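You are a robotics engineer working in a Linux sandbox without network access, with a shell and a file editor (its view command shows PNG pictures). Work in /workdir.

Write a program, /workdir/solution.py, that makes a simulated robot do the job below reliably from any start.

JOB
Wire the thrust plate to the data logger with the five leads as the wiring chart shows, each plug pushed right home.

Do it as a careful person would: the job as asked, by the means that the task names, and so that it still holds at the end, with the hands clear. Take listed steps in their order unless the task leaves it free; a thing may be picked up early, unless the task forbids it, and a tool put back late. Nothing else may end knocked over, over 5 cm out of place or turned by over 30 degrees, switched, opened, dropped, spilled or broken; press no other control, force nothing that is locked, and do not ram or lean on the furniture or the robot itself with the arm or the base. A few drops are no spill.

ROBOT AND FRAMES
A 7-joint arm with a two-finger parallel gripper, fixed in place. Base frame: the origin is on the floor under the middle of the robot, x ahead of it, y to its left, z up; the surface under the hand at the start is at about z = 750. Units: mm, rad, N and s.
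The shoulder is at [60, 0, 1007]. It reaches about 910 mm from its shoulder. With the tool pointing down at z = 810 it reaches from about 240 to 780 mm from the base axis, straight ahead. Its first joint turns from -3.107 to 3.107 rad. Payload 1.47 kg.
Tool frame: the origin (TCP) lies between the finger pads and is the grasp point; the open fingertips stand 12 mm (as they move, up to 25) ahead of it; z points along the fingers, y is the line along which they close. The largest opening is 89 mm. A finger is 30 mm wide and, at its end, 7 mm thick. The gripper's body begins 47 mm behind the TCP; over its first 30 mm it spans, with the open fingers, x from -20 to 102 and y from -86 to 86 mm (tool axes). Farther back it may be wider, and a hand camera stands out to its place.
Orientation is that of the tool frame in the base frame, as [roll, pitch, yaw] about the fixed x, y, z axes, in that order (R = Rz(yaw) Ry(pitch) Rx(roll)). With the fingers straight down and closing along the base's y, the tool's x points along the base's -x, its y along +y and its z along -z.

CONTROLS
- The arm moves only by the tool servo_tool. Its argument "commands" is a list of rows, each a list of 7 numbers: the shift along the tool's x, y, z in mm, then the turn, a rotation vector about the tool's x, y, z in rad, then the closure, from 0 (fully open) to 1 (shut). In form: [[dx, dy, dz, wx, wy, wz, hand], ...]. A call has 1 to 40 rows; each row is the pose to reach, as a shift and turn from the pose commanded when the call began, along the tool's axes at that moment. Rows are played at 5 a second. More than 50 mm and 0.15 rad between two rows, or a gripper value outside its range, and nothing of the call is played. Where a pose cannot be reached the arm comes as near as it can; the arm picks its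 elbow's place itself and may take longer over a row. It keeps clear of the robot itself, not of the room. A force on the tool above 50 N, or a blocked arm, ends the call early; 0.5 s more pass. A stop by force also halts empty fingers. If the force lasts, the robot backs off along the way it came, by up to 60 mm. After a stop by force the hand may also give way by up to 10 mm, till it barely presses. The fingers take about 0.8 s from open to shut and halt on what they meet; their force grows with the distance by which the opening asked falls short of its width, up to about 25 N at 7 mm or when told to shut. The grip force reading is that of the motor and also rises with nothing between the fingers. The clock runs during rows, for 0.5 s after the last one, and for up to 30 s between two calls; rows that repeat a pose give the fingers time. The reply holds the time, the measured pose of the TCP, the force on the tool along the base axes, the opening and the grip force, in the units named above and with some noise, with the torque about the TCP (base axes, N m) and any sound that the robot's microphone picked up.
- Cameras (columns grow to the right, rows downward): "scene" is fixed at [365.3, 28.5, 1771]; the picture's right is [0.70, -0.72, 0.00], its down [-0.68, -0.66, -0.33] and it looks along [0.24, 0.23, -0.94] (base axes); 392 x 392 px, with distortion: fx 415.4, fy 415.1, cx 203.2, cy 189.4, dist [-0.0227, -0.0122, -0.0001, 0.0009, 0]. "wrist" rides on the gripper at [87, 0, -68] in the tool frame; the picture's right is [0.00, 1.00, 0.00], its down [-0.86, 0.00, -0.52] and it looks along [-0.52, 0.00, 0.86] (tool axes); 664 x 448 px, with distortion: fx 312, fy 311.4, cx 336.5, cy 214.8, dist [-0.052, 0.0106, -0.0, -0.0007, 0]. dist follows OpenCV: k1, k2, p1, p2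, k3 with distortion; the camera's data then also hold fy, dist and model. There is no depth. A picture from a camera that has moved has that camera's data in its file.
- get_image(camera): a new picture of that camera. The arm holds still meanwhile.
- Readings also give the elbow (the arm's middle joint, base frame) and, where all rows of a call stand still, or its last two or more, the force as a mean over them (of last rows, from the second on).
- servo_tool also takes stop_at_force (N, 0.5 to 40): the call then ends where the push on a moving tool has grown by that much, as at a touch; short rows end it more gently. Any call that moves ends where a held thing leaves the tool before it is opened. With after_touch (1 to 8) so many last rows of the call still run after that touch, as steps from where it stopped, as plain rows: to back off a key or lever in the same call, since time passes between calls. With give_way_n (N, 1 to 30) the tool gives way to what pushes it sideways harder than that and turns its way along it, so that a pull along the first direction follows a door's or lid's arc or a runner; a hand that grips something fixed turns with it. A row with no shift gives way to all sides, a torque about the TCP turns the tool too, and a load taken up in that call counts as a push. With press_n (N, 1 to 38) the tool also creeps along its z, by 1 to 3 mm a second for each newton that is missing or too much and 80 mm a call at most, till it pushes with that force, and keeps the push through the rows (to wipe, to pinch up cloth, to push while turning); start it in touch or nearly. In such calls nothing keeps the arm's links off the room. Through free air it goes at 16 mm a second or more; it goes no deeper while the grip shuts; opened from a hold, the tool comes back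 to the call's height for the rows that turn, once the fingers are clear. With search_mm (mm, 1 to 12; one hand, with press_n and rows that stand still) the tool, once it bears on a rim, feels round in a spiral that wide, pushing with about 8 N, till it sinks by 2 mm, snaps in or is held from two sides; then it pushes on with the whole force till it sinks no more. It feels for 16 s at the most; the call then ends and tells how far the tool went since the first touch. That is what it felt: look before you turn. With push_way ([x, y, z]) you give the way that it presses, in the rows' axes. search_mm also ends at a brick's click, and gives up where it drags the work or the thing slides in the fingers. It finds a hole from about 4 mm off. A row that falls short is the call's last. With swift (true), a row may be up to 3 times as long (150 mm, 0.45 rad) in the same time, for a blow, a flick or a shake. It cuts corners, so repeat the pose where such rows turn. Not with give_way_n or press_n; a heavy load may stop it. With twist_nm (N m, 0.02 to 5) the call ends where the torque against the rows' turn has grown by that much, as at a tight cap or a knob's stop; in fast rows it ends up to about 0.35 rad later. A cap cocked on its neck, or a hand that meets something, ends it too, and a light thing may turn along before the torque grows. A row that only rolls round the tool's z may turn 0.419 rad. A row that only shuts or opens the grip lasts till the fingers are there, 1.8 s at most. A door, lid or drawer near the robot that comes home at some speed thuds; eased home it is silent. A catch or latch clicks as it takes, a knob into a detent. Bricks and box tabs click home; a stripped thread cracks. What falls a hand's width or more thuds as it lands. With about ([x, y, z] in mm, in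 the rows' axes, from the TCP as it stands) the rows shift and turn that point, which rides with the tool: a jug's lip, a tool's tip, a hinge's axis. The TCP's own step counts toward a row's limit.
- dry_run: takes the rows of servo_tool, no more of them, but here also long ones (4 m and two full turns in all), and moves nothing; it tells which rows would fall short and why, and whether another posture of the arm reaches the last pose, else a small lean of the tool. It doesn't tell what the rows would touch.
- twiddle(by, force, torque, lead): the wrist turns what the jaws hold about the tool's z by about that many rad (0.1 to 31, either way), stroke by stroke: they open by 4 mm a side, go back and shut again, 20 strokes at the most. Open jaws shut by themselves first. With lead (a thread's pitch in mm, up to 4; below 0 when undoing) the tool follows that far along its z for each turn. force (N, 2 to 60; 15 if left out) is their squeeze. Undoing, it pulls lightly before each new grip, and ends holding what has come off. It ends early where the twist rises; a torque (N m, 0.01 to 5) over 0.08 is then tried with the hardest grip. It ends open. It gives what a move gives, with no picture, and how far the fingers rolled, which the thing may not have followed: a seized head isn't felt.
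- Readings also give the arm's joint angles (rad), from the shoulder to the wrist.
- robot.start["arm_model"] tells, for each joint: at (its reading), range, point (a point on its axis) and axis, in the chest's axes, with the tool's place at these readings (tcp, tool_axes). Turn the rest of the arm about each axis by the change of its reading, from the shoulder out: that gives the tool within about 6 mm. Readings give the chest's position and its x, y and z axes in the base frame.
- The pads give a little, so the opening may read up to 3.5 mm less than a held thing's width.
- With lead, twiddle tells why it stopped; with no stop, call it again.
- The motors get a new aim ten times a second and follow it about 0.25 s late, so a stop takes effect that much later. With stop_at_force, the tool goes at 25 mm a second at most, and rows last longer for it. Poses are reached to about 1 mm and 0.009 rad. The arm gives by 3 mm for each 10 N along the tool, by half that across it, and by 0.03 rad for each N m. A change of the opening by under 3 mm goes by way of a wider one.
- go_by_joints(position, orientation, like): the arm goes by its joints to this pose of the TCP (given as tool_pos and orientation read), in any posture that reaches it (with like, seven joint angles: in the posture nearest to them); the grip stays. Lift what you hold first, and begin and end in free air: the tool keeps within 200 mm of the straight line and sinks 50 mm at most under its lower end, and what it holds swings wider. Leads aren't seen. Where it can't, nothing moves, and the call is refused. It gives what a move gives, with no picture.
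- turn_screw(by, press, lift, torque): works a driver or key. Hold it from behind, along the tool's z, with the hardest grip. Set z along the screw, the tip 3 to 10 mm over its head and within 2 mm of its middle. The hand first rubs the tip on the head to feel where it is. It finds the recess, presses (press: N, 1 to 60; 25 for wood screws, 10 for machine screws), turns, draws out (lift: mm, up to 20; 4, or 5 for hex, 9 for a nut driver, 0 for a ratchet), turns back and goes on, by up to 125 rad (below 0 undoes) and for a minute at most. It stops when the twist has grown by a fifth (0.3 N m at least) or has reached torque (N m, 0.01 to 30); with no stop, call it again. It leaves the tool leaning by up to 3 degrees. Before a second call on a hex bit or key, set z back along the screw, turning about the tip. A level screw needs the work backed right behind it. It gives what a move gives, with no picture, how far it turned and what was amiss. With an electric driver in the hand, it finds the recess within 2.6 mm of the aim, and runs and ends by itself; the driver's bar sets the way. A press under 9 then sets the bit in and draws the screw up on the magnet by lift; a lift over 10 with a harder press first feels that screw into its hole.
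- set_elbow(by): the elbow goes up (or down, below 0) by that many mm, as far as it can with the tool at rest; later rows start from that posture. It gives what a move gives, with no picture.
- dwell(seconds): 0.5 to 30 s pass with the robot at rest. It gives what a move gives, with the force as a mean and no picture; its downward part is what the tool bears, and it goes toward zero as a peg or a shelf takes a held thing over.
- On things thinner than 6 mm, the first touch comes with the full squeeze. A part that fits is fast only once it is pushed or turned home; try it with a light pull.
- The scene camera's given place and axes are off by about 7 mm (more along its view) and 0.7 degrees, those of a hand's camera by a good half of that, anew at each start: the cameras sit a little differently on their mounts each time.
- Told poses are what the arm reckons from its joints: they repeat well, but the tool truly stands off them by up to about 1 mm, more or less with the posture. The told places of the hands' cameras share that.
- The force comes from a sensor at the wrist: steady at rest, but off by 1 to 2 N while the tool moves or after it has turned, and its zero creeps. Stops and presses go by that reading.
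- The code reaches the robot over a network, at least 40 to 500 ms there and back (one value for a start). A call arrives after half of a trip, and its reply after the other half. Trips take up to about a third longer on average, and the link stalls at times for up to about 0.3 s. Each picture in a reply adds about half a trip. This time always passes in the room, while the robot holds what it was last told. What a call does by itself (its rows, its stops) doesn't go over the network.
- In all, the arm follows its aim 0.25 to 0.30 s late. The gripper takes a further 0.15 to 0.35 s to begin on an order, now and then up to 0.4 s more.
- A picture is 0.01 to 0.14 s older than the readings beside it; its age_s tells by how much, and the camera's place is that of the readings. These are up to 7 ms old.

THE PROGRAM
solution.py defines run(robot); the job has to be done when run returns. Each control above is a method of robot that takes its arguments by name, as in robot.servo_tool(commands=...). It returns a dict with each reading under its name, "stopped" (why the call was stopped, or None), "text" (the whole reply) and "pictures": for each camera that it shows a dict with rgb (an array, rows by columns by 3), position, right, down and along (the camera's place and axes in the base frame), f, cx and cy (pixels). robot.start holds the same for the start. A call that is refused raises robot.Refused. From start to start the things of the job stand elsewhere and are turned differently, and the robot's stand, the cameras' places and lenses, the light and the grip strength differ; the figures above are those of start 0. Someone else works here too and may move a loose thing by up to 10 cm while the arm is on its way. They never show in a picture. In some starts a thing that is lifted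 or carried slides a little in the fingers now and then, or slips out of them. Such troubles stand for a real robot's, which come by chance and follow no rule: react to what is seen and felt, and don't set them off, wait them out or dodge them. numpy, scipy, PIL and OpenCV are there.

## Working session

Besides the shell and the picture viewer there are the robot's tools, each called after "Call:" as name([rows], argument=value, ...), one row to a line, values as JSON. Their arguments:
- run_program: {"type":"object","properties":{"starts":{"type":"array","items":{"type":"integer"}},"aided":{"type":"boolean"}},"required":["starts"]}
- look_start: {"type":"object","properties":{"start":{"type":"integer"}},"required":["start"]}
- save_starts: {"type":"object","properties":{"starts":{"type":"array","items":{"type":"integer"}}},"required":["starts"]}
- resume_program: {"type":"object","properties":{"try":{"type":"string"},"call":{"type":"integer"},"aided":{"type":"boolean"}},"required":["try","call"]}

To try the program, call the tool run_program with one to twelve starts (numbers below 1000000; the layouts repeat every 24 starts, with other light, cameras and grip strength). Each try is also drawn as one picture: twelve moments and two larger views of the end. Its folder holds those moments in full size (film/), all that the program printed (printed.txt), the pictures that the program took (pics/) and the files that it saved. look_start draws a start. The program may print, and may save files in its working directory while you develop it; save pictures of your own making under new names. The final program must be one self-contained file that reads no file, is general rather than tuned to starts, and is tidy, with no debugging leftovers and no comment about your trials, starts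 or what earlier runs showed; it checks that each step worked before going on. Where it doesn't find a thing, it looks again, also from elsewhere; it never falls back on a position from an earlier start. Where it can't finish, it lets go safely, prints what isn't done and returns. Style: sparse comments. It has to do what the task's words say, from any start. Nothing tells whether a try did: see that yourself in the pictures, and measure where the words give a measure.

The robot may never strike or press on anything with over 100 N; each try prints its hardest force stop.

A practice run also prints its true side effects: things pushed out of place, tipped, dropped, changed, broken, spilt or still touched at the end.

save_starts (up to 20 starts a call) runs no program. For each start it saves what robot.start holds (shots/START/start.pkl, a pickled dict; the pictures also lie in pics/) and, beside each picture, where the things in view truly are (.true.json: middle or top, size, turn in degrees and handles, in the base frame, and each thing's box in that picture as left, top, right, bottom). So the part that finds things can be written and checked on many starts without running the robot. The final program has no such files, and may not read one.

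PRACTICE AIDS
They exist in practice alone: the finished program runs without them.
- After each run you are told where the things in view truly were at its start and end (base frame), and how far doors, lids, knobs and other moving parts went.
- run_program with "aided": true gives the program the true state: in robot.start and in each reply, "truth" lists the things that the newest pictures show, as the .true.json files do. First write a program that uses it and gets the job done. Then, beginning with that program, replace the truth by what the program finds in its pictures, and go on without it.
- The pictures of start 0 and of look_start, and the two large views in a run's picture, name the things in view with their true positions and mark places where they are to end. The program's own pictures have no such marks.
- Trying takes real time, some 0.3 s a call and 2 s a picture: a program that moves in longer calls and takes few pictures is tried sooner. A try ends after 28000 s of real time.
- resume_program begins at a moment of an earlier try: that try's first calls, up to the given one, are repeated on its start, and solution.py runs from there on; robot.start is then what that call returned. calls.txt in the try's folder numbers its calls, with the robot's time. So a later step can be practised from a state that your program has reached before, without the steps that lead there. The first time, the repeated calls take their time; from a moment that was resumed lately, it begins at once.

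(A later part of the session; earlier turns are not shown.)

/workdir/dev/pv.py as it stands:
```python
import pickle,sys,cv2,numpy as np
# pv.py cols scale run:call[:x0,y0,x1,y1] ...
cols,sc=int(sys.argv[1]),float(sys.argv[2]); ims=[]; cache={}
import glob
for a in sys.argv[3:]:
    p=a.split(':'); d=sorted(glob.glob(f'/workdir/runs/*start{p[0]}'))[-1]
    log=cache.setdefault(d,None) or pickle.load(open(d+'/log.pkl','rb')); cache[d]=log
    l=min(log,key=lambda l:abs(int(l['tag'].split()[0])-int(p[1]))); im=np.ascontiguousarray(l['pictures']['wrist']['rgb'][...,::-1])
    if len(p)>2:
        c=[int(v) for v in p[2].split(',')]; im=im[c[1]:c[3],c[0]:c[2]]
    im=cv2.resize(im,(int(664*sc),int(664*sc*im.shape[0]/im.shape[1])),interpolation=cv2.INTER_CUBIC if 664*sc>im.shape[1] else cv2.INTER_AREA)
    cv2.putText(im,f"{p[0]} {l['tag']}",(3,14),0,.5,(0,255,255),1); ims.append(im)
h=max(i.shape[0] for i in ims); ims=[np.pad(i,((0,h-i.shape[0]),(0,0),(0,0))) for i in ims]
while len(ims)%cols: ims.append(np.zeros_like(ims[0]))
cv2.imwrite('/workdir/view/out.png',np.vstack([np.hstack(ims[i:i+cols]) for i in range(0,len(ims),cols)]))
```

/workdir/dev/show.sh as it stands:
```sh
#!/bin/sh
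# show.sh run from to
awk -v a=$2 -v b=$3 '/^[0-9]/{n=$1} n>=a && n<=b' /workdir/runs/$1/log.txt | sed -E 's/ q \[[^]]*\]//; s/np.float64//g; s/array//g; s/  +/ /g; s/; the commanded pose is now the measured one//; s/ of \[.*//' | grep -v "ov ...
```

```bash
cd /workdir; cat src/f_plan.py src/g_job.py
```

```text
# Grasps

@lru_cache
def hand_points(opening):
    """Points on the fingers, their links and the camera, in the tool's axes."""
    points = [(x, y, z) for x in (30, 66, 102) for y in (-45, 0, 45) for z in (-47, -62, -77)]
    for back in range(0, 100, 4):
        outer = (np.interp(back, [0, 8, 42, 48, 60, 72, 100], [20.5, 27.5, 27.5, 34.5, 53.5, 62.5, 71.5])
                 + (opening - OPENING) * (.5 if back < 50 else .2))
        points += [(x * (15 if back < 42 else 20), way * y, FINGERTIP - back)
                   for x in (-1, -.5, 0, .5, 1) for way in (-1, 1) for y in (opening / 2, outer)]
    return np.array(points)


def clearance(pose, opening, things):
    points = pose.at + hand_points(opening) @ pose.axes.T
    near = [thing for thing in things if isinstance(thing, Bench) or np.linalg.norm(thing.at - pose.at) < 110]
    return min([float(thing.distance(points).min()) for thing in near], default=50.)


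class Grasp:
    """A pose that takes a plug; nose is the front of the plug's body in the tool's axes once it is held."""

    def __init__(self, pose, opening, plug):
        self.pose, self.opening, self.cost = pose, opening, 0.
        self.upright = pose.angles[2] == 0
        self.nose = (plug.nose - pose.at) @ pose.axes * [1, 0, 1]

    def placing(self, plug):
        """The pose that brings the held plug to where the given one is."""
        return Pose(plug.at, plug.yaw, *self.pose.angles[1:]).carrying(self.nose, plug.nose)


def pad_offset(pitch):
    """How far ahead of a plug's middle the fingers' ends go, so that they leave its tip free."""
    return min(12, 8 + 12 * np.sin(pitch)) - 15 * np.cos(pitch)


def straddle(plug, yaw, pitch, roll, height):
    """The pose with the fingers beside the plug's body, the middle of their ends at that height."""
    place = plug.at + pad_offset(pitch) * plug.along
    return Pose(plug.at, yaw, pitch, roll).carrying([0, 0, FINGERTIP], np.r_[place[:2], height])


def lowest_height(view, plug, pose, opening):
    """How low the fingers' ends may go over the table and the cables, and how much cable lies under them."""
    x, y = np.meshgrid(np.linspace(-16, 16, 17), np.outer([-1, 1], np.linspace(PLUG_WIDTH / 2 + 1, opening / 2 + 8, 9)))
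    ends = x[..., None] * pose.axes[:, 0] + y[..., None] * pose.axes[:, 1]
    under = (pose.at + FINGERTIP * pose.axes[:, 2] + ends) * [1, 1, 0] + (TABLE + 3) * UP
    cable = view.others(plug.colour, under)
    return TABLE + float(np.max(np.where(cable, 4.3, 1.7) - ends[..., 2])), float(cable.mean())


def pad_area(pitch, bite):
    """How much of a plug's side the pad covers, when the middle of its end is bite below the plug's top."""
    along = np.linspace(-15, 15, 31) * np.cos(pitch)
    on_body = np.abs(along + pad_offset(pitch)) < PLUG_LENGTH / 2
    return float((np.clip(bite - along * np.tan(pitch), 0, PLUG_HEIGHT) * on_body).sum() * np.cos(pitch))


def plan_grasp(arm, view, bench, plug, home, neighbours, lean_cost=np.inf):
    """The best grasp of a lying plug, or None. A leaning one holds the plug askew and serves only to move it."""
    yaw, best = arm.within_turn(plug.at, plug.yaw), None
    away = np.sign(plug.across @ bench.inward) or 1.
    for lean, pitch, opening in product((0, .08, .13, .18, .25, .31), (.17, .04, .3, .38, .45, .53, .6), (OPENING, 23)):
        cost = (lean and lean_cost + 9 * lean ** 2) + 1.5 * abs(pitch - .17) + .6 * (opening < OPENING)
        if cost >= (best.cost if best else np.inf):
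            continue
        height, cable = lowest_height(view, plug, straddle(plug, yaw, pitch, lean * away, TABLE), opening)
        grasp = Grasp(straddle(plug, yaw, pitch, lean * away, height), opening, plug)
        poses = [grasp.pose] + [grasp.placing(home)] * int(grasp.upright)
        area = pad_area(pitch, TABLE + PLUG_HEIGHT - height - np.sin(lean) * PLUG_WIDTH / 2)
        stretch = max(arm.stretch(pose) for pose in poses)
        fixed = [clearance(pose, opening, [bench]) for pose in poses]
        loose = clearance(grasp.pose, opening, neighbours)
        if area > (90 if grasp.upright else 60) and stretch < -3 and min(fixed) > 1.3 and loose > -1.5:
            grasp.cost = (cost + 250 / area + 3 * cable + 4 * np.exp(-fixed[0] / 3) + 2 * np.exp(-loose / 3)
                          + 2 * np.exp(stretch / 10))
            best = grasp if not best or grasp.cost < best.cost else best
    return best


def crowding(arm, view, bench, plug, neighbours):
    """How awkward a place would be for a lying plug."""
    pose = straddle(plug, plug.yaw, .25, 0, TABLE + 4)
    cables = view.others(plug.colour, patch(plug.at - 5 * UP, plug.along, plug.across, 26, 20, 2.))
    outside = max(bench.depth(plug.at) - 185, abs(bench.side(plug.at)) - 320, arm.stretch(pose) + 15, 0)
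    return (12 * cables.mean() + 20 * cables[6:-6].mean() + outside / 4
            + 10 * np.exp(-max(clearance(pose, OPENING, [bench, *neighbours]), -5) / 6))


def free_place(arm, view, bench, plug, grasp, home, neighbours):
    """A place nearby to lay a held plug, with no pull on its lead, from where it can be taken squarely."""
    def cost(place):
        pose = grasp.placing(place)
        return (crowding(arm, view, bench, place, neighbours) + np.linalg.norm(place.at - plug.at) / 40
                + 10 * np.exp(-clearance(pose, OPENING, [bench, *neighbours]) / 3) + max(arm.stretch(pose) + 5, 0))

    places = [Plug(plug.colour, plug.at - back * plug.along + aside * plug.across, plug.yaw)
              for aside in range(-100, 101, 10) for back in abs(aside) / 4 + np.array([0, 15, 30, 50])]
    places.sort(key=cost)
    return next((place for place in places[:20] if plan_grasp(arm, view, bench, place, home, neighbours)), places[0])


def covered(view, plug, homes):
    """Whether another cable lies across the plug, or hangs from a socket over the place of the fingers."""
    if .07 < view.others(plug.colour, patch(plug.at + 7 * UP, plug.along, plug.across, 12, 6, 1.)).mean() < .6:
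        return True
    around = patch(plug.at - 5 * plug.along + 12 * UP, plug.along, plug.across, 15, 19, 1.)
    for home in homes:
        raised = np.linalg.norm(around - home.at, axis=-1) < 75
        if home.colour != plug.colour and (raised & (view.sample(view.maps[home.colour], around) > .75)).sum() > 25:
            return True
    return False


def pinned(view, plug):
    """Whether another cable lies across the plug's own, close behind it."""
    points, _ = view.trace(plug, 100)
    line = np.linspace(points[:-1], points[1:], 5, endpoint=False)
    return bool((view.others(plug.colour, line) & (view.sample(view.maps[plug.colour], line) < .3)).sum() > 2)


def plan_pinch(arm, view, bench, plug, neighbours, length, missed):
    """The pose that takes the plug's cable at a free stretch within length of it, or None."""
    points, seen = view.trace(plug, length)
    options = []
    for k in range(2, len(points) - 3):
        if seen[max(k - 6, 0):k + 1].max() < .3:
            break
        along = points[k - 2] - points[k + 2]
        yaw = np.arctan2(along[1], along[0])
        pose = Pose(np.r_[points[k, :2], TABLE + FINGERTIP + .8], arm.within_turn(points[k], yaw))
        cables = view.others(plug.colour, patch(points[k], heading(yaw), heading(yaw + np.pi / 2), 17, 15, 1.))
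        if (seen[k - 2:k + 3].min() > .4 and cables[8:-8].mean() < .02 and arm.stretch(pose) < -8
                and clearance(pose, PINCH_OPENING, [bench, plug, *neighbours]) > 2
                and all(np.linalg.norm(pose.at - at) > 18 for at in missed)):
            options.append((k + 300 * cables.mean(), pose))
    return min(options, key=lambda option: option[0])[1] if options else None


def plan_pull(arm, view, bench, plug, pinch, neighbours, anchors):
    """Where to draw a pinched cable so that its plug, trailing behind, ends in a free place."""
    span = (plug.at - pinch.at) * [1, 1, 0]

    def cost(goal):
        trail = (plug.at - goal.at) * [1, 1, 0]
        yaw = np.arctan2(trail[1], trail[0])
        drawn = np.linalg.norm(trail) - np.linalg.norm(span)
        place = Plug(plug.colour, plug.at - drawn * heading(yaw), yaw)
        outside = max(bench.depth(goal.at) - 200, arm.stretch(goal) + 8, 45 - drawn, 0,
                      5 - clearance(goal, PINCH_OPENING, [bench, *neighbours]))
        strain = sum(max(np.linalg.norm(goal.at - at) - np.linalg.norm(pinch.at - at), 0) for at in anchors)
        return (crowding(arm, view, bench, place, neighbours) + np.linalg.norm(goal.at - pinch.at) / 40
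                + outside + strain / 5)

    away = np.arctan2(-span[1], -span[0])
    return min((pinch.moved(length * heading(away + turn)) for length in (50, 70, 90, 110, 130)
                for turn in np.linspace(-1.2, 1.2, 13)), key=cost)


# The job

class Loose:
    """A plug on the table, the view that showed it, its socket and the ways to get at it."""

    def __init__(self, plug, view, key=None):
        self.plug, self.view, self.key = plug, view, key
        self.partner = self.grasp = self.pinch = None
        self.neighbours = []

    @property
    def stuck(self):
        return not self.grasp and not self.pinch

    @property
    def awkward(self):
        return not (self.grasp and self.grasp.upright)


class Job:
    """Sockets and their plugs go by the key (colour, side)."""
    CARRY = TABLE + 58

    def __init__(self, robot):
        self.arm = Arm(robot)
        self.bench = self.mount = self.overview = None
        self.wiring, self.homes, self.spans = {}, {}, Counter()
        self.tried, self.fast, self.gaps, self.loose = set(), set(), {}, []
        self.attempts, self.misses, self.tows, self.missed_pinches = Counter(), Counter(), Counter(), []

    def survey(self):
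        """Find the units, read the chart and fit the camera's mount."""
        arm = self.arm
        for x, y in ((420, 230), (340, 230), (420, 20), (420, 420), (500, 230), (380, -200)):
            arm.jump(Pose([x, y, TABLE + 370], np.pi))
            pictures = [arm.picture()]
            units = find_units(View(pictures[0]))
            if len(units) == 2:
                break
        else:
            return 'the thrust plate and the data logger were not found'
        bench = Bench(units)
        for depth, side, pitch in ((40, 0, .88), (90, 0, 1.), (20, -90, .88), (20, 90, .88), (0, 0, .65)):
            arm.move(Pose(bench.point(depth, side, TABLE + 360), bench.yaw + np.pi, -pitch))
            wiring = read_chart(View(arm.picture()))
            if wiring:
                break
        else:
            return 'the wiring chart could not be read'
        for further in (0, 25, 50):
            for depth, side, turn, *tilt in ((100, 130, np.pi, -.3), (100, -130, np.pi, -.3),
                                             (130, -40, np.pi / 2, .3, -.4)):
                arm.move(Pose(bench.point(depth + further, side, TABLE + 170), bench.yaw + turn, *tilt))
                pictures.append(arm.picture())
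            self.mount, fitted, sound = calibrate(pictures, units)
            if sound:
                break
        self.bench = Bench(fitted)
        for colour, side in product(wiring, fitted):
            unit = fitted[side]
            self.homes[colour, side] = Plug(colour, unit.socket(wiring[colour][side]) - unit.inward * PLUG_LENGTH / 2,
                                            unit.yaw)
        self.wiring = wiring
        return None

    def look(self):
        return TableView(self.arm.picture(), self.mount, self.bench)

    def rise(self):
        if self.arm.pose.at[2] < TABLE + 110:
            self.arm.move(self.arm.pose.at_level(TABLE + 125), step=25.)

    def overlook(self, depth, side, height):
        pose = Pose([0, 0, 0], self.bench.yaw, .35).carrying(CAMERA, self.bench.point(depth, side, TABLE + height))
        self.rise()
        if not self.arm.move(pose, opening=OPENING) or self.arm.swivelled():
            self.arm.jump(pose)
        return self.look()

    def look_at(self, at, yaw):
        """A view from straight above a place on the table."""
        eye = np.r_[at[:2], TABLE + 220] - self.bench.inward * np.clip(30 - self.bench.depth(at), 0, 30)
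        yaw = self.arm.within_turn(at, yaw)
        poses = [Pose(at, yaw, pitch).carrying(CAMERA, eye - back * heading(yaw) + pitch * 20 * UP)
                 for back in (0, 30) for pitch in (.2, .4, .6)]
        self.arm.move(next((pose for pose in poses if self.arm.stretch(pose) < -8), poses[-1]), opening=OPENING)
        return self.look()

    def in_a_socket(self, item):
        seen = item.view.at_height(item.view.project(item.plug.at + 2 * UP), SOCKET_LEVEL + 2)
        return any(key[0] == item.plug.colour and np.linalg.norm(seen - self.homes[key].at) < 15 + gap
                   for key, gap in self.gaps.items())

    def empty_sockets(self, colour):
        return [(colour, side) for side in (1, -1) if (colour, side) not in self.gaps]

    def measure_gaps(self, view):
        """How far each plug seen in its socket stands out beyond those that clicked home."""
        gaps = {key: view.gap(self.homes[key]) for key in self.tried}
        gaps = {key: gap for key, gap in gaps.items() if gap is not None}
        level = np.median([gap for key, gap in gaps.items() if key in self.fast] or [0])
        return {key: gap - level for key, gap in gaps.items()}

    def take_stock(self):
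        """Look until every plug is seen in its socket or on the table."""
        self.gaps, sighted, views = {}, [], []
        for place in ((115, 15, 440), (100, 170, 330), (100, -140, 330), (190, 0, 400), (70, 0, 300)):
            views.append(self.overlook(*place))
            self.gaps = {**self.measure_gaps(views[-1]), **self.gaps}
            self.loose = []
            for colour in filter(self.empty_sockets, self.wiring):
                sighted += [Loose(plug, views[-1]) for plug in views[-1].plugs(colour)]
                ends = []
                for item in sorted(sighted, key=lambda item: -item.plug.score):
                    if (item.plug.colour == colour and not self.in_a_socket(item)
                            and all(np.linalg.norm(item.plug.at - end.plug.at) > 22 for end in ends)):
                        ends.append(item)
                self.loose += ends[:len(self.empty_sockets(colour))]
            if len(self.gaps) + sum(item.plug.score > .8 for item in self.loose) == len(self.homes):
                break
        for key in self.fast - set(self.gaps):
            doubtful = [item for item in self.loose if item.plug.colour == key[0] and item.plug.score <= .8]
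            if sum(item.plug.colour == key[0] for item in self.loose) - len(doubtful) < len(self.empty_sockets(key[0])):
                self.gaps[key] = 0.
                self.loose = [item for item in self.loose if item not in doubtful]
        self.fast &= set(self.gaps)
        self.overview = views[0]

    def undone(self):
        return [key for key in self.homes if key not in self.fast or self.gaps.get(key, 0) > 3.2]
< truncated lines 294-305 >
....key] < 2:
            item.grasp = self.plan(item, item.view, plug)
        if not item.grasp and self.misses[item.key] < 4:
            item.pinch = plan_pinch(self.arm, item.view, self.bench, plug, item.neighbours,
                                    np.clip(self.spans[plug.colour] - 170, 180, 260), self.missed_pinches)

    def plan(self, item, view, plug):
        if self.attempts[item.key] < 4 and covered(view, plug, [self.homes[key] for key in self.gaps]):
            return None
        return plan_grasp(self.arm, view, self.bench, plug, self.homes[item.key], item.neighbours,
                          3 + self.attempts[item.key])

    def shading(self, item):
        """How much the plug, once in its socket, would hang over the plugs that still lie about."""
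        home = self.homes[item.key]
        return sum(np.exp(-((other.plug.at - home.at) @ home.across / 50) ** 2) * (1 + other.awkward)
                   * np.interp(self.bench.depth(other.plug.at), [70, 190], [8, 0])
                   for other in self.loose if other is not item)

    def option(self, item):
        """What to do about a lying plug, and how late: those by the units go first, before others hang over them."""
        cost = (self.bench.depth(item.plug.at) / 25 + 2 * (abs(self.attempts[item.key] - 1) - 1)
                - 2 * len(self.anchors(item.key[0])))
        if item.grasp:
            urgent = item.partner and item.partner.stuck and self.bench.depth(item.partner.plug.at) < 110
            return (cost + self.shading(item) * item.grasp.upright + min(item.grasp.cost, 6) / 2
                    - 10 * bool(urgent)), self.connect
        if item.pinch:
            return cost + np.interp(self.bench.distance(item.plug.at), [30, 60], [-4, 4]), self.drag
        return (cost + 30, self.haul) if self.can_haul(item.key) else (cost + 40, self.connect)

    def anchors(self, colour):
        """Where the lead comes out of the sockets that it is plugged into."""
        return [self.homes[key].at - 50 * self.homes[key].along for key in self.gaps if key[0] == colour]

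    def can_haul(self, key):
        return key not in self.gaps and (key[0], -key[1]) in self.gaps and self.tows[key[0]] < 3

    def next_step(self):
        """Do the most fitting thing next; tells whether there was any."""
        for key in self.undone():
            if key in self.gaps and self.attempts[key] < PATIENCE:
                self.attempts[key] += 3
                self.push_again(key)
                return True
        for item in self.loose:
            self.assess(item)
        unseen = [key for key in self.homes if self.can_haul(key) and all(item.key != key for item in self.loose)]
        options = ([(*self.option(item), item) for item in self.loose]
                   + [(np.inf, self.haul, Loose(self.homes[key], None, key)) for key in unseen])
        options = [option for option in options if self.attempts[option[2].key] < PATIENCE]
        if not options:
            return False
        _, action, item = min(options, key=lambda option: option[0])
        say('  CHOOSE', item.key, action.__name__, item.plug.at, np.degrees(item.plug.yaw).round(), 'of', [(o[2].key, round(o[0], 1)) for o in sorted(options, key=lambda o: o[0])[:4]])
        moved = action(item)
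        self.attempts[item.key] += 1
        self.misses[item.key] = 0 if moved else self.misses[item.key] + 1
        return True

    def connect(self, item):
        """Take a lying plug to its socket, or else to where it can be taken squarely; tells whether it was caught."""
        view = self.look_at(item.plug.at, item.plug.yaw)
        plug = next((plug for plug in view.plugs(item.key[0]) if np.linalg.norm(plug.at - item.plug.at) < 30), None)
        grasp = plug and self.plan(item, view, plug)
        say('NOTE unseen') if not plug else say('  PLUG', plug.at, np.degrees(plug.yaw).round(1), round(plug.score, 2), grasp and (np.degrees(grasp.pose.angles), grasp.opening, grasp.nose, round(grasp.cost, 1)))
        if plug and not grasp:
            self.misses[item.key] += 1  # counts double, as a second look would show the same
        if not grasp or not self.take(grasp):
            return False
        self.lift(grasp)
        if grasp.upright and item.partner and item.partner.stuck:
            self.tow(grasp, item.partner)
        elif not grasp.upright and pinned(view, plug):
            self.shed()
        if not (grasp.upright and not self.on_edge(item.key) and self.insert(grasp, item.key)):
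            self.put_down(grasp, item.key, plug, item.neighbours)
        return True

    def holding(self):
        return PLUG_HEIGHT - 2 < self.arm.width < PLUG_WIDTH + 3

    def on_edge(self, key):
        """Whether a flat plug is held by its broad faces, so that it wouldn't fit its socket."""
        return self.wiring[key[0]][key[1]] > 0 and self.arm.width < (PLUG_WIDTH + PLUG_HEIGHT) / 2

    def descend(self, pose, opening, tolerance):
        if not self.arm.move(pose.at_level(TABLE + 120), opening=opening):
            return False
        self.arm.move(pose, step=5., stop_at_force=5)
        return self.arm.near(pose, tolerance, .06)

    def take(self, grasp):
        arm = self.arm
        if not self.descend(grasp.pose, grasp.opening, 3.5):
            return False
        arm.grip(0)
        if not self.holding():
            arm.release(grasp.opening)
            return False
        self.dev_grasp = grasp  # DEV
        grasp.nose = (grasp.pose.at + grasp.pose.axes @ grasp.nose - arm.pose.at) @ arm.pose.axes * [1, 0, 1]
        return True

    def lift(self, grasp):
        pose = self.arm.pose
        level = self.CARRY - (pose.axes @ grasp.nose)[2]
        out = self.bench.inward * np.clip(60 - self.bench.depth(pose.at), 0, 45) * (self.bench.distance(pose.at) < 60)
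        self.arm.move(pose.moved(12 * UP), pose.moved(-out).at_level(level), step=20.)
        self.arm.picture()  # DEV

    def shed(self):
        """Raise the held plug nose up, so that cables lying on its own slide off."""
        pose = self.arm.pose
        yaw, pitch, roll = pose.angles
        back = pose.moved(-45 * heading(yaw))
        self.arm.move(Pose(back.at + 80 * UP, yaw, min(pitch + .6, .8), roll), back.moved(30 * UP), step=15.)

    def tow(self, grasp, item):
        """Draw a lying plug out of its corner by pulling on the held end of its lead."""
        if not self.holding():
            return
        bench, plug, way = self.bench, item.plug, -item.key[1]
        span = max(self.spans[plug.colour], 350) + 130 + 40 * self.tows[plug.colour]
        side = bench.side(plug.at) + way * np.sqrt(max(span ** 2 - (195 - bench.depth(plug.at)) ** 2, 0))
        place = bench.point(195, np.clip(side, -360, 400), self.CARRY)
        yaw = np.arctan2(place[1] - plug.at[1], place[0] - plug.at[0])
        pose = grasp.placing(Plug(plug.colour, place, yaw))
        self.tows[plug.colour] += 1
        self.misses[item.key] = 0
        if self.arm.move(pose.moved(-160 * heading(yaw)), step=25.):
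            self.arm.move(pose, step=5., stop_at_force=6)

    def insert(self, grasp, key):
        """Carry the held plug to its socket, push it home and let go; tells whether that worked."""
        arm, home = self.arm, self.homes[key]
        aim = (0, 0, 0, -3, 3)[self.attempts[key] % 5] * UP
        ready = grasp.placing(home).moved(aim - home.along * (TIP_LENGTH + 8))
        above = ready.moved((self.CARRY - SOCKET_LEVEL) * UP - 22 * home.along)
        if not (self.holding() and arm.move(above, step=10., stop_at_force=6)):
            return False
        arm.picture()  # DEV
        if (self.holding() and arm.move(ready, step=15.) and self.holding()
                and (self.push_home(key, search_mm=5) or self.wedged(grasp, key))):
            self.let_go()
            return True
        arm.move(arm.pose.moved(-15 * home.along), above, step=10.)
        return False

    def push_home(self, key, **options):
        """Push the held plug into its socket; only its click tells that it is home."""
        self.tried.add(key)
        if self.arm.push(self.homes[key].along, 18, **options):
            self.fast.add(key)
        say('  PUSH', key, 'off', self.arm.pose.at - self.dev_grasp.placing(self.homes[key]).at, 'snap' if key in self.fast else None)
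        return key in self.fast

    def wedged(self, grasp, key):
        """Whether a plug that didn't click sits tight enough in its socket to be let go and taken afresh."""
        arm, home = self.arm, self.homes[key]
        if not self.holding() or (grasp.placing(home).at - arm.pose.at) @ home.along > 7:
            return False
        arm.move(arm.pose.moved(-home.along))
        tug = arm.play(arm.path([arm.pose.moved(-7 * home.along)], .7), stop_at_force=4)
        if not (tug['stopped'] and self.holding()):
            return False
        self.push_home(key)
        return True

    def let_go(self):
        self.arm.grip(OPENING)
        back = self.arm.pose.moved(-30 * self.arm.pose.axes[:, 2])
        self.arm.move(back, back.at_level(TABLE + 125), step=20.)

    def take_from_socket(self, key):
        home = self.homes[key]
        plug = Plug(home.colour, home.at - home.along * max(self.gaps[key] - 1, 0), home.yaw)
        poses = [straddle(plug, home.yaw, pitch, 0, plug.at[2] - 4).moved(-2 * home.along)
                 for pitch in (.17, .3, .45, .6)]
        grasp = Grasp(next((pose for pose in poses if self.arm.stretch(pose) < -12), poses[-1]), OPENING, plug)
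        if self.take(grasp):
            return grasp
        if self.arm.near(grasp.pose, 3.5, .06):  # the fingers closed on nothing
            self.tried.discard(key)
            self.fast.discard(key)
        return None

    def unplug(self, grasp, key):
        self.fast.discard(key)
        self.arm.move(self.arm.pose.moved(-25 * self.homes[key].along), step=2.5)
        self.lift(grasp)

    def plug_back(self, grasp, key):
        """Insert a plug that was pulled out, or else lay it before its socket."""
        home = self.homes[key]
        if not self.insert(grasp, key):
            place = Plug(home.colour, self.bench.point(75, self.bench.side(home.at), PLUG_LEVEL), home.yaw)
            others = [item.plug for item in self.loose] + [self.homes[other] for other in self.gaps if other != key]
            self.put_down(grasp, key, place, others)

    def push_again(self, key):
        """Take hold of a plug that may sit short of home and push it."""
        self.fast.discard(key)
        grasp = self.take_from_socket(key)
        if grasp and self.push_home(key, search_mm=5):
            self.let_go()
        elif grasp:
            self.unplug(grasp, key)
            self.plug_back(grasp, key)

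    def haul(self, item):
        """Free a plug that can't be seen or got at: unplug the lead's other end, tow with it, plug it in again."""
        key = item.key[0], -item.key[1]
        grasp = self.take_from_socket(key)
        if grasp:
            self.unplug(grasp, key)
            self.tow(grasp, item)
            self.plug_back(grasp, key)
        return bool(grasp)

    def put_down(self, grasp, key, near, neighbours):
        """Lay a held plug on a free place of the table and open."""
        if self.holding():
            place = free_place(self.arm, self.overview, self.bench, near, grasp, self.homes[key], neighbours)
            pose = grasp.placing(place)
            pose = Pose(pose.at, self.arm.within_turn(pose.at, pose.angles[0]), *pose.angles[1:])
            self.arm.move(pose.moved((self.CARRY - PLUG_LEVEL) * UP), step=25.)
            if self.on_edge(key):
                self.roll_over(grasp)
            else:
                self.arm.move(self.arm.pose.at_level(pose.at[2] + .5), step=5., stop_at_force=3)
        self.arm.release(grasp.opening)

    def roll_over(self, grasp):
        """Lean the hand far over towards the robot and let the held plug slide off onto its broad face."""
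        arm = self.arm
        yaw, pitch, _ = arm.pose.angles
        roll = np.copysign(1.05, heading(yaw + np.pi / 2) @ self.bench.inward)
        pose = Pose(arm.pose.at, yaw, pitch, roll).carrying(grasp.nose, arm.pose.at + arm.pose.axes @ grasp.nose)
        pose = pose.at_level(TABLE + 1.5 - (hand_points(grasp.opening) @ pose.axes[2]).min())
        arm.move(pose.moved(35 * UP), step=15.)
        arm.move(pose, step=5., stop_at_force=3)
        arm.picture()  # DEV
        arm.grip(grasp.opening)
        arm.picture()  # DEV
        arm.move(arm.pose.moved(-30 * arm.pose.axes[:, 2] * [1, 1, 0] + 2 * UP), step=4., stop_at_force=6)
        arm.picture()  # DEV

    def drag(self, item):
        """Draw a plug that can't be taken to another place by its cable; tells whether the cable was caught."""
        arm, pose = self.arm, item.pinch
        along, across = pose.axes[:, 0], pose.axes[:, 1]
        view = self.look_at(pose.at, pose.angles[0])
        stripe = soft_inside(np.abs(grid(10, 7, .5)[1]) - 2, 2.)
        score, at = view.match(view.maps[item.key[0]], stripe, pose.at_level(TABLE + 3).at, along, across, 7, .5)
        say('  PINCH', pose.at, np.degrees(pose.angles), 'stripe', round(score, 2), at)
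        pose = pose.moved(across * ((at - pose.at) @ across))
        if score > .5 and self.descend(pose, PINCH_OPENING, 7.):
            arm.grip(0)
        caught = 1 < arm.width < 9
        say('NOTE cable w%.1f' % arm.width)
        if caught:
            anchors = self.anchors(item.key[0])
            goal = plan_pull(arm, self.overview, self.bench, item.plug, pose, item.neighbours, anchors)
            if not arm.move(arm.pose.moved(8 * UP), goal.moved(8 * UP), goal.moved(4 * UP), step=5., stop_at_force=5):
                way = (arm.pose.at - pose.at) * [1, 1, 0]
                arm.move(arm.pose.moved(-way * 25 / max(np.linalg.norm(way), 25)), step=10.)  # slacken what has caught
        else:
            self.missed_pinches.append(pose.at)
        arm.release(PINCH_OPENING)
        return caught

    def finish(self):
        """Let go and move the hand clear."""
        if self.arm.opening == 0 and self.arm.width > 1:
            self.arm.move(self.arm.pose.at_level(TABLE + 30), step=5., stop_at_force=4)
            self.arm.grip(OPENING)
        self.rise()


def run(robot):
    job = Job(robot)
    try:
        trouble = job.survey()
        if trouble:
            print(f'Not done: nothing is wired, as {trouble}.')
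            return
        job.take_stock()
        while job.undone() and job.next_step():
            job.take_stock()
            say('  STOCK', {k: round(g, 1) for k, g in job.gaps.items()}, [(i.plug.colour, round(i.plug.score, 2)) for i in job.loose])
    except robot.Refused as refusal:
        print('Stopped early:', refusal)
    finally:
        job.finish()
    for colour, side in job.undone():
        print(f'Not done: the {colour} plug is not home in socket {SOCKET_NAMES[side][job.wiring[colour][side]]}.')
```

```bash
cd /workdir; cat src/a_head.py src/d_plugs.py src/e_arm.py; sed -n 128,148p src/g_job.py
```

```text
"""Wire the thrust plate to the data logger as the wiring chart shows."""
from collections import Counter
from functools import cached_property, lru_cache
from itertools import combinations, product

import cv2
import numpy as np
from scipy import ndimage
from scipy.optimize import least_squares
from scipy.spatial.transform import Rotation

UP = np.array([0., 0., 1.])
TABLE = 750.
SOCKET_LEVEL, SOCKET_PITCH = TABLE + 34., 52.
SOCKET_NAMES = {1: ('IN', 'D', 'C', 'B', 'A'), -1: ('OUT', '1', '2', '3', '4')}
PLUG_LENGTH, PLUG_WIDTH, PLUG_HEIGHT = 29., 17., 15.
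TIP_LENGTH = 13.
PLUG_LEVEL = TABLE + PLUG_HEIGHT / 2
TINTS = {'red': (1.26, .37, .37), 'yellow': (1.38, 1.2, .36), 'green': (.34, .93, .6), 'blue': (.32, .6, 1.27)}
FINGERS_DOWN = np.diag([1., -1., -1.])
WIDEST, OPENING, PINCH_OPENING, FINGERTIP = 88.9, 27., 13., 24.7
CAMERA = np.array([87., 0., -68.])
PATIENCE = 10


def heading(yaw):
    return np.array([np.cos(yaw), np.sin(yaw), 0.])


def wrap(angle):
    return (angle + np.pi) % (2 * np.pi) - np.pi


def grid(half_u, half_v, step):
    return np.meshgrid(np.arange(-half_u, half_u + step / 2, step), np.arange(-half_v, half_v + step / 2, step))


def patch(centre, along, across, half_u, half_v, step):
    u, v = grid(half_u, half_v, step)
    return centre + u[..., None] * along + v[..., None] * across


def soft_inside(distance, blur):
    return np.clip(.5 - distance / blur, 0, 1).astype(np.float32)


def box_distance(points, half_sizes):
    excess = np.abs(points) - half_sizes
    return np.linalg.norm(np.maximum(excess, 0), axis=-1) + np.minimum(excess.max(-1), 0)


def peaks(image, size, floor):
    """Column and row of the local maxima above floor, the highest first."""
    rows, cols = np.nonzero((image == ndimage.maximum_filter(image, size)) & (image > floor))
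    return np.c_[cols, rows][np.argsort(-image[rows, cols])]


def vertex(line, k):
    if not 0 < k < len(line) - 1:
        return k
    return k + .5 * (line[k - 1] - line[k + 1]) / min(line[k - 1] - 2 * line[k] + line[k + 1], -1e-9)


class View:
    """A picture with its camera; mount corrects the camera's told pose."""

    def __init__(self, picture, mount=np.zeros(6)):
        self.rgb = np.asarray(picture['rgb'])
        u, _, vt = np.linalg.svd(np.array([picture[k] for k in ('right', 'down', 'along')], float).T)
        axes = u @ vt
        self.at = np.array(picture['position'], float) + axes @ mount[:3]
        self.axes = axes @ Rotation.from_rotvec(mount[3:]).as_matrix()
        self.K = np.array([[picture['f'], 0, picture['cx']],
                           [0, picture.get('fy', picture['f']), picture['cy']], [0, 0, 1.]])
        self.dist = np.array(picture.get('dist', np.zeros(5)), float)

    @cached_property
    def grey(self):
        return self.rgb.astype(np.float32).mean(2)

    def project(self, points):
        q = (np.asarray(points, float) - self.at) @ self.axes
        depth = np.maximum(q[..., 2], 1e-3)
        x, y = np.clip(q[..., 0] / depth, -1.6, 1.6), np.clip(q[..., 1] / depth, -1.6, 1.6)
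        k1, k2, p1, p2, k3 = self.dist
        r2 = x * x + y * y
        k = 1 + r2 * (k1 + r2 * (k2 + r2 * k3))
        return np.stack([self.K[0, 0] * (x * k + 2 * p1 * x * y + p2 * (r2 + 2 * x * x)) + self.K[0, 2],
                         self.K[1, 1] * (y * k + p1 * (r2 + 2 * y * y) + 2 * p2 * x * y) + self.K[1, 2]], -1)

    def shows(self, points):
        pixels = self.project(points)
        return ((pixels >= 0) & (pixels <= np.array(self.rgb.shape[1::-1]) - 1)).all(-1)

    def rays(self, pixels):
        pixels = np.asarray(pixels, float)
        flat = cv2.undistortPoints(pixels.reshape(-1, 1, 2), self.K, self.dist).reshape(pixels.shape)
        return np.concatenate([flat, np.ones_like(flat[..., :1])], -1) @ self.axes.T

    def at_height(self, pixels, z):
        rays = self.rays(pixels)
        return self.at + rays * ((z - self.at[2]) / np.minimum(rays[..., 2], -1e-3))[..., None]

    def sample(self, image, points):
        """The image's values at a 2-D array of points."""
        return cv2.remap(image, self.project(points).astype(np.float32), None, cv2.INTER_LINEAR)

    def match(self, image, pattern, centre, along, across, reach, step):
        """How well a flat pattern shows within reach of centre, and where."""
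        half_v, half_u = (np.array(pattern.shape) - 1) * step / 2
        if not self.shows(patch(centre, along * half_u, across * half_v, 1, 1, 2)).all():
            return -1., centre
        values = self.sample(image, patch(centre, along, across, half_u + reach, half_v + reach, step))
        score = cv2.matchTemplate(values, pattern, cv2.TM_CCOEFF_NORMED)
        row, col = np.unravel_index(score.argmax(), score.shape)
        return float(score[row, col]), (centre + along * (vertex(score[row], col) * step - reach)
                                        + across * (vertex(score[:, col], row) * step - reach))


# Plugs and cables

@lru_cache
def plug_pattern(step, front):
    """A plug's body and neck from above, from 33 mm behind the body's middle to front."""
    u, v = grid((front + 33) / 2, 15, step)
    u = u + (front - 33) / 2
    body = np.maximum(np.abs(u) - PLUG_LENGTH / 2, np.abs(v) - PLUG_WIDTH / 2)
    tail = np.maximum(u, np.abs(v) - np.interp(u, [-26, -25, -14], [2., 2.8, 4.2]))
    return soft_inside(np.minimum(body, tail), 2.5)


class Plug:
    """The middle of a plug's body and the way its tip points."""

    def __init__(self, colour, at, yaw, score=1.):
        self.colour, self.at, self.yaw, self.score = colour, np.array(at, float), wrap(yaw), score
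        self.along, self.across = heading(yaw), heading(yaw + np.pi / 2)

    @property
    def nose(self):
        return self.at + self.along * PLUG_LENGTH / 2

    def distance(self, points):
        """How far points are from the plug and from the space under it."""
        local = (np.asarray(points) - self.at) @ np.array([self.along, self.across, UP]).T
        local[..., 2] = np.maximum(local[..., 2], 0)
        return np.minimum(box_distance(local, (PLUG_LENGTH / 2, PLUG_WIDTH / 2, PLUG_HEIGHT / 2)),
                          box_distance(local, (26, 5, 4.5)))


class TableView(View):
    """A view of the table in front of the units, with a map of each lead's colour."""

    def __init__(self, picture, mount, bench):
        super().__init__(picture, mount)
        height, width = self.grey.shape
        corners = np.dstack(np.meshgrid(np.arange(.5, width, 2), np.arange(.5, height, 2)))
        ground = self.at_height(corners, TABLE)
        depth, side = bench.depth(ground), np.abs(bench.side(ground))
        free = (bench.distance(ground) > 0) & (depth > -90) & (depth < 350)
        self.free, top = (cv2.resize(mask.astype(np.uint8), (width, height)) > 0
                          for mask in (free, free & (depth > 10) & (depth < 220) & (side < 340)))
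        top &= self.grey > 60
        light = self.rgb / np.median(self.rgb[top if top.any() else self.grey > 0], 0).astype(np.float32)
        tint, level = chroma(light), light.mean(2)
        strength, lit = np.linalg.norm(tint, axis=2), np.clip(light.max(2) * 6 - 1.5, 0, 1)
        self.maps = {}
        for colour, rgb in TINTS.items():
            ideal = chroma(rgb)
            share = tint @ ideal / np.linalg.norm(ideal)
            off = np.sqrt(np.maximum(strength ** 2 - share ** 2, 0))
            self.maps[colour] = np.clip((share - off) / np.linalg.norm(ideal) * (1 + 1.2 * level) - .2, 0, 1) * lit
        self.scale = self.K[0, 0] / (self.at[2] - TABLE)
        self.plain = (self.free & (strength < .045) & (level > .4)).astype(np.float32)
        size = (int(45 * self.scale) | 1,) * 2
        total, weight = (cv2.blur(cv2.blur(image, size), size) + .01 for image in (level * self.plain, self.plain))
        self.maps['white'] = np.clip((light.min(2) * weight / total - 1.02) / .28, 0, 1)

    def share(self, plug):
        return float(self.sample(self.maps[plug.colour], patch(plug.at, plug.along, plug.across, 11, 6, 1.)).mean())

    def others(self, colour, points):
        """Whether leads of other colours show at a 2-D array of points."""
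        least = np.interp(self.scale, [.7, 1.4], [.27, .5])
        return np.any([self.sample(image, points) > least + .23 * (name == 'white')
                       for name, image in self.maps.items() if name != colour], 0) & self.on_table(points)

    def on_table(self, points):
        return self.sample(self.free.astype(np.uint8), points) > 0

    def fit(self, colour, image, at, yaws, reach, step, front=21):
        back = (33 - front) / 2
        fits = [self.match(image, plug_pattern(step, front), at - back * heading(yaw), heading(yaw),
                           heading(yaw + np.pi / 2), reach, step) for yaw in yaws]
        scores = [score for score, _ in fits]
        k = int(np.argmax(scores))
        yaw = np.interp(vertex(scores, k), range(len(yaws)), yaws)
        return Plug(colour, fits[k][1] + back * heading(yaws[k]), yaw, scores[k])

    def trace(self, plug, length):
        """Points 5 mm apart along the plug's cable, and how well the cable shows at each."""
        at, yaw = plug.at - 25 * plug.along, plug.yaw + np.pi
        points, values = [], []
        for _ in range(int(length / 5)):
            at[2] = max(at[2] - .7, TABLE + 2)
            turns = np.linspace(-.6, .6, 25)
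            rays = at + np.array([heading(yaw + t) for t in turns])[:, None] * np.arange(2, 13.)[:, None]
            seen = self.sample(self.maps[plug.colour], rays).mean(1)
            k = np.argmax(ndimage.gaussian_filter1d(seen, 1.5) - .25 * turns ** 2)
            yaw += turns[k]
            at = at + 5 * heading(yaw)
            points.append(at.copy())
            values.append(seen[k])
        return np.array(points), np.array(values)

    def plugs(self, colour):
        """What looks like a plug of this colour lying on the table, the likeliest first."""
        image = self.maps[colour] * self.free
        blobs = cv2.GaussianBlur(image, (0, 0), 5 * self.scale) - cv2.GaussianBlur(image, (0, 0), 16 * self.scale)
        found = []
        for pixel in peaks(blobs, int(20 * self.scale) | 1, .22)[:12]:
            at = self.at_height(pixel, PLUG_LEVEL + 2)
            if self.sample(self.plain, patch(at, heading(0), heading(np.pi / 2), 32, 32, 2.)).mean() < .2:
                continue
            rough = self.fit(colour, image, at, np.arange(24) * np.pi / 12, 9, 1.5)
            if rough.score > .55:
                ways = [self.fit(colour, image, rough.at, yaw + np.linspace(-.24, .24, 9), 3, .75)
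                        for yaw in (rough.yaw, rough.yaw + np.pi)]
                plug = max(ways, key=lambda way: way.score + .25 * self.trace(way, 25)[1].mean())
                if plug.score > (.75 if colour == 'white' else .66) and self.share(plug) > .4:
                    plug.at[2] = PLUG_LEVEL
                    found.append(plug)
        found.sort(key=lambda plug: -plug.score)
        return [plug for k, plug in enumerate(found)
                if all(np.linalg.norm(plug.at - other.at) > 16 for other in found[:k])]

    def gap(self, home):
        """How far short of home a plug sits in its socket; None if none shows there."""
        plug = self.fit(home.colour, self.maps[home.colour], home.at - 4 * home.along,
                        home.yaw + np.linspace(-.12, .12, 5), 11.25, .75, 19)
        shift = home.at - plug.at
        if plug.score > .65 and abs(shift @ home.across) < 6 and -6.5 < shift @ home.along < 13:
            return float(shift @ home.along)
        return None


# Arm

class Pose:
    """Where the hand is. At yaw 0 its camera is ahead; pitch swings the fingers ahead, roll to the left."""

    def __init__(self, at, yaw, pitch=0., roll=0.):
        self.at, self.angles = np.array(at, float), np.array([yaw, pitch, roll], float)
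        self.axes = Rotation.from_euler('ZXY', [yaw, roll, -pitch]).as_matrix() @ FINGERS_DOWN

    def moved(self, shift):
        return Pose(self.at + shift, *self.angles)

    def at_level(self, z):
        return Pose([*self.at[:2], z], *self.angles)

    def carrying(self, offset, place):
        """The same orientation, with the tool's point offset at place."""
        return Pose(place - self.axes @ offset, *self.angles)


class Arm:
    def __init__(self, robot):
        self.robot, self.opening = robot, WIDEST
        joints = robot.start['joint angles']
        self.read(robot.start, joints[0] + joints[2] - joints[6])
        self.shoulder = (np.array(robot.start['chest position'], float)
                         + np.array(robot.start['arm_model']['point'][1]) @ np.array(robot.start['chest axes']))

    def read(self, reply, yaw_near):
        axes = Rotation.from_euler('xyz', reply['orientation']).as_matrix()
        yaw, roll, pitch = Rotation.from_matrix(axes @ FINGERS_DOWN).as_euler('ZXY')
        self.pose = Pose(reply['tool_pos'], yaw_near + wrap(yaw - yaw_near), -pitch, roll)
        self.width = reply['gripper_width']
        self.reply = reply

    def row(self, pose):
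        return [*((pose.at - self.pose.at) @ self.pose.axes),
                *Rotation.from_matrix(self.pose.axes.T @ pose.axes).as_rotvec(), 1 - self.opening / WIDEST]

    def path(self, poses, step):
        steps, last = [], self.pose
        for pose in poses:
            shift, swing = pose.at - last.at, pose.angles - last.angles
            count = int(max(np.linalg.norm(shift) / step, np.linalg.norm(swing) / .11)) + 1
            steps += [Pose(last.at + shift * k, *(last.angles + swing * k)) for k in np.arange(1, count + 1) / count]
            last = pose
        return steps

    def play(self, steps, **options):
        rows = [[float(v) for v in self.row(pose)] for pose in steps]
        self.read(self.robot.servo_tool(commands=rows, **options), steps[len(steps) // 2].angles[0])
        return self.reply

    def move(self, *poses, step=40., opening=None, **options):
        """Go through the poses in straight lines; tells whether the last one was reached."""
        self.opening = self.opening if opening is None else opening
        steps = self.path(poses, step)
        while steps:
            count = 1
            while count < min(len(steps), 38) and np.linalg.norm(steps[count].angles - self.pose.angles) < 2.4:
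                count += 1
            part, steps = steps[:count], steps[count:]
            if self.play(part + part[-1:], **options)['stopped'] or not self.near(part[-1], 8., .08):
                return False
        return self.near(poses[-1], 3., .04)

    def near(self, pose, distance, angle):
        return (np.linalg.norm(pose.at - self.pose.at) < distance
                and np.linalg.norm(pose.angles - self.pose.angles) < angle)

    def bearing(self, at):
        return np.arctan2(at[1] - self.shoulder[1], at[0] - self.shoulder[0])

    def within_turn(self, at, yaw):
        """The same heading, counted the way round that the wrist can turn."""
        return self.bearing(at) + wrap(yaw - self.bearing(at))

    def stretch(self, pose):
        """By how much the wrist would lie beyond the arm's reach."""
        wrist = pose.at - 247 * pose.axes[:, 2] - self.shoulder
        along = wrist @ pose.axes[:, 2]
        return float(np.hypot(along, np.sqrt(max(wrist @ wrist - along ** 2, 0)) - 76)) - 645

    def swivelled(self):
        return abs(self.reply['joint angles'][0] - self.bearing(self.pose.at)) > .4

    def jump(self, pose):
        """Reach a pose in free air with the elbow up, a posture that leaves all joints room to turn."""
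        bearing = self.bearing(pose.at)
        try:
            self.read(self.robot.go_by_joints(
                position=pose.at.tolist(), orientation=Rotation.from_matrix(pose.axes).as_euler('xyz').tolist(),
                like=[float(v) for v in (bearing, 0, 0, 1.6, 0, 1.5, bearing - pose.angles[0])]), pose.angles[0])
        except self.robot.Refused:
            pass
        return self.near(pose, 3., .04) or self.move(pose)

    def grip(self, opening):
        self.opening = opening
        self.play([self.pose] * 2)
        if opening > self.width + 3:
            self.play([self.pose] * 3)

    def release(self, opening):
        """Let go of whatever is held; empty fingers could jam down here, and open later in free air."""
        if self.width > 1:
            self.grip(opening)

    def push(self, way, force, **options):
        """Press along way and leave no strain behind; tells whether something clicked."""
        replies = [self.play([self.pose] * 2, press_n=force, push_way=(way @ self.pose.axes).tolist(), **options)]
        if not self.reply['stopped']:
            replies.append(self.play([self.pose] * 5, give_way_n=1.5))
        return any('snap' in str(reply.get('heard')) for reply in replies)

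    def picture(self):
        return self.robot.get_image(camera='wrist')['pictures']['wrist']
        self.fast &= set(self.gaps)
        self.overview = views[0]

    def undone(self):
        return [key for key in self.homes if key not in self.fast or self.gaps.get(key, 0) > 3.2]

    def assess(self, item):
        """Work out a lying plug's socket and how the plug can be taken or moved."""
        plug = item.plug
        others = [other for other in self.loose if other is not item]
        item.partner = next((other for other in others if other.plug.colour == plug.colour), None)
        item.neighbours = [other.plug for other in others] + [self.homes[key] for key in self.gaps]
        span = plug.at - (item.partner.plug.at if item.partner else self.bench.middle)
        item.key = self.empty_sockets(plug.colour)[0 if span @ self.bench.left > 0 else -1]
        if item.partner:
            self.spans[plug.colour] = max(self.spans[plug.colour], np.linalg.norm(span))
        if self.misses[item.key] < 2:
            item.grasp = self.plan(item, item.view, plug)
        if not item.grasp and self.misses[item.key] < 4:
            item.pinch = plan_pinch(self.arm, item.view, self.bench, plug, item.neighbours,
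                                    np.clip(self.spans[plug.colour] - 170, 180, 260), self.missed_pinches)
```

```bash
cd /workdir; dev/show.sh 026_start359 88 136 220; python3 dev/pv.py 3 .72 359:91 359:111 359:118 359:134; ls runs/026_start359/pics | head -80 | tr '\n' ' '
```

```text
88 let_go>move t 214.2 [552.8 505.8 875.6] [-0.5 13.3 -1.7] F [ 0.1 -0.1 0.5] w 26.7 
90 overlook>jump t 218.0 [ 408.6 255.3 1096.9] [-0.1 19.9 -0. ] F [ 0.2 -0.4 0.1] w 26.7 
91 take_stock>overlook PIC 22
 STOCK {('red', 1): (-1.7), ('white', 1): (1.7)} [('red', 0.96), ('yellow', 0.88), ('yellow', 0.86), ('green', 0.98), ('green', 0.93), ('blue', 0.93), ('blue', 0.91), ('white', 0.97)]
 CHOOSE ('red', -1) drag [517.8 133.1 757.5] -47.0
93 drag>look_at PIC 23
 PINCH [377. 242.7 775.5] [-35.8 0. 0. ] stripe 0.98 [371.6 247.2 753. ]
94 descend>move t 226.0 [377.3 243.3 870.4] [-35.7 -0.1 0.3] F [-0.3 0.2 -0.1] w 12.7 
95 descend>move t 230.7 [376.8 243.2 775.4] [-36.1 -0.1 -0. ] F [0. 0.4 0.1] w 12.7 
96 drag>grip t 232.1 [376.8 243.1 775.3] [-36.1 -0.1 -0. ] F [0.1 0.5 0. ] w 3.1 
NOTE cable w3.1
97 drag>move t 239.2 [389. 372.4 779.1] [-35.6 -0.1 0. ] F [ 0.1 -0.5 -0.1] w 3.1 
98 release>grip t 240.6 [389. 372.3 779.1] [-35.6 -0.1 0. ] F [-0.1 -0.5 -0.2] w 13.3 
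99 rise>move t 242.3 [388.9 372.6 875.1] [-35.6 -0.1 0. ] F [ 0.4 -0.5 -0.2] w 13.3 
101 overlook>jump t 245.4 [ 408.6 254.9 1096.5] [-0.3 20. -0.1] F [ 0. -0.3 -0.1] w 27.3 
102 take_stock>overlook PIC 24
104 take_stock>overlook PIC 25
106 overlook>jump t 257.9 [423.1 100.1 985.8] [ 0.1 20. -0.1] F [ 0.2 -0.3 -0.3] w 26.7 
107 take_stock>overlook PIC 26
109 take_stock>overlook PIC 27
111 take_stock>overlook PIC 28
 STOCK {('red', 1): (-1.5), ('white', 1): (1.5)} [('red', 0.94), ('yellow', 0.89), ('yellow', 0.78), ('green', 0.99), ('green', 0.84), ('blue', 0.94), ('blue', 0.94), ('white', 0.97)]
 CHOOSE ('red', -1) connect [456.4 209.8 757.5] -61.0
113 connect>look_at PIC 29
 PLUG [456.4 209.6 757.5] -61.3 0.92 (([-61.3, 2.3, 14.3]), 27.0, ([20.9, 0. , 27.1]), (11.0))
114 descend>move t 277.1 [447.2 212.9 870.6] [-61.3 2.4 13.8] F [ 0.3 -0.8 -0.5] w 26.7 
115 descend>move t 281.6 [448.7 213.9 785.2] [-61.3 2.2 15. ] F [-0.9 0.7 3.7] w 27.3 
116 take>grip t 283.0 [449.2 214.2 786.1] [-61.1 2.6 15.1] F [0.3 0. 5.8] w 18.9 
117 lift>move t 284.5 [448.3 213.2 832.5] [-61.1 2.6 14.6] F [-0.1 0.2 0.1] w 18.9 
118 connect>lift PIC 30
119 shed>move t 288.1 [426.8 252.9 862.7] [-61. 2.4 14.7] F [0. 0.1 0.4] w 18.9 
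120 put_down>move t 289.9 [477. 280.6 835.5] [-61.4 2.4 14.3] F [ 0.1 0. -0.1] w 18.9 {'heard': 'thud, thud'}
121 put_down>move t 292.5 [477.3 280.9 798.9] [-61.4 2.4 14.3] F [ 0.2 -0.3 1.1] w 18.9 stopped in row 9: the force on the tool changed by as much as was asked; the commanded pose now lies on the row's line, as far along
122 release>grip t 293.7 [477.2 280.9 798.9] [-61.4 2.4 14.3] F [0.1 0.5 0.1] w 27.3 
123 rise>move t 295.4 [477.8 280.5 874.7] [-61.4 2.4 14.3] F [-0.6 0.4 0.1] w 27.3 
125 take_stock>overlook PIC 31
127 take_stock>overlook PIC 32
129 overlook>jump t 308.0 [423.2 100.4 985.9] [-0. 20. -0.1] F [-0.3 0.4 0.2] w 27.3 
130 take_stock>overlook PIC 33
132 take_stock>overlook PIC 34
134 take_stock>overlook PIC 35
 STOCK {('red', 1): (-1.6), ('white', 1): (1.6)} [('red', 0.96), ('green', 0.99), ('green', 0.82), ('blue', 0.94), ('blue', 0.93)]
 CHOOSE ('red', -1) connect [485.9 277.6 757.5] -42.0
136 connect>look_at PIC 36
 PLUG [485.6 275.3 757.5] -43.1 0.94 (([-43.1, 9.7, 0. ]), 27.0, ([19.5, -0. , 24.9]), (1.0))
000_scene.json 000_scene.png 000_wrist.json 000_wrist.png 002_wrist.json 002_wrist.png 005_wrist.json 005_wrist.png 007_wrist.json 007_wrist.png 009_wrist.json 009_wrist.png 012_wrist.json 012_wrist.png 016_wrist.json 016_wrist.png 019_wrist.json 019_wrist.png 025_wrist.json 025_wrist.png 033_wrist.json 033_wrist.png 036_wrist.json 036_wrist.png 042_wrist.json 042_wrist.png 048_wrist.json 048_wrist.png 057_wrist.json 057_wrist.png 060_wrist.json 060_wrist.png 070_wrist.json 070_wrist.png 073_wrist.json 073_wrist.png 083_wrist.json 083_wrist.png 086_wrist.json 086_wrist.png 096_wrist.json 096_wrist.png 099_wrist.json 099_wrist.png 104_wrist.json 104_wrist.png 107_wrist.json 107_wrist.png 115_wrist.json 115_wrist.png 117_wrist.json 117_wrist.png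 128_wrist.json 128_wrist.png 130_wrist.json 130_wrist.png 134_wrist.json 134_wrist.png 136_wrist.json 136_wrist.png 138_wrist.json 138_wrist.png 141_wrist.json 141_wrist.png 146_wrist.json 146_wrist.png 154_wrist.json 154_wrist.png 156_wrist.json 156_wrist.png 160_wrist.json 160_wrist.png 162_wrist.json 162_wrist.png 164_wrist.json 164_wrist.png 166_wrist.json 166_wrist.png 172_wrist.json 172_wrist.png 
```

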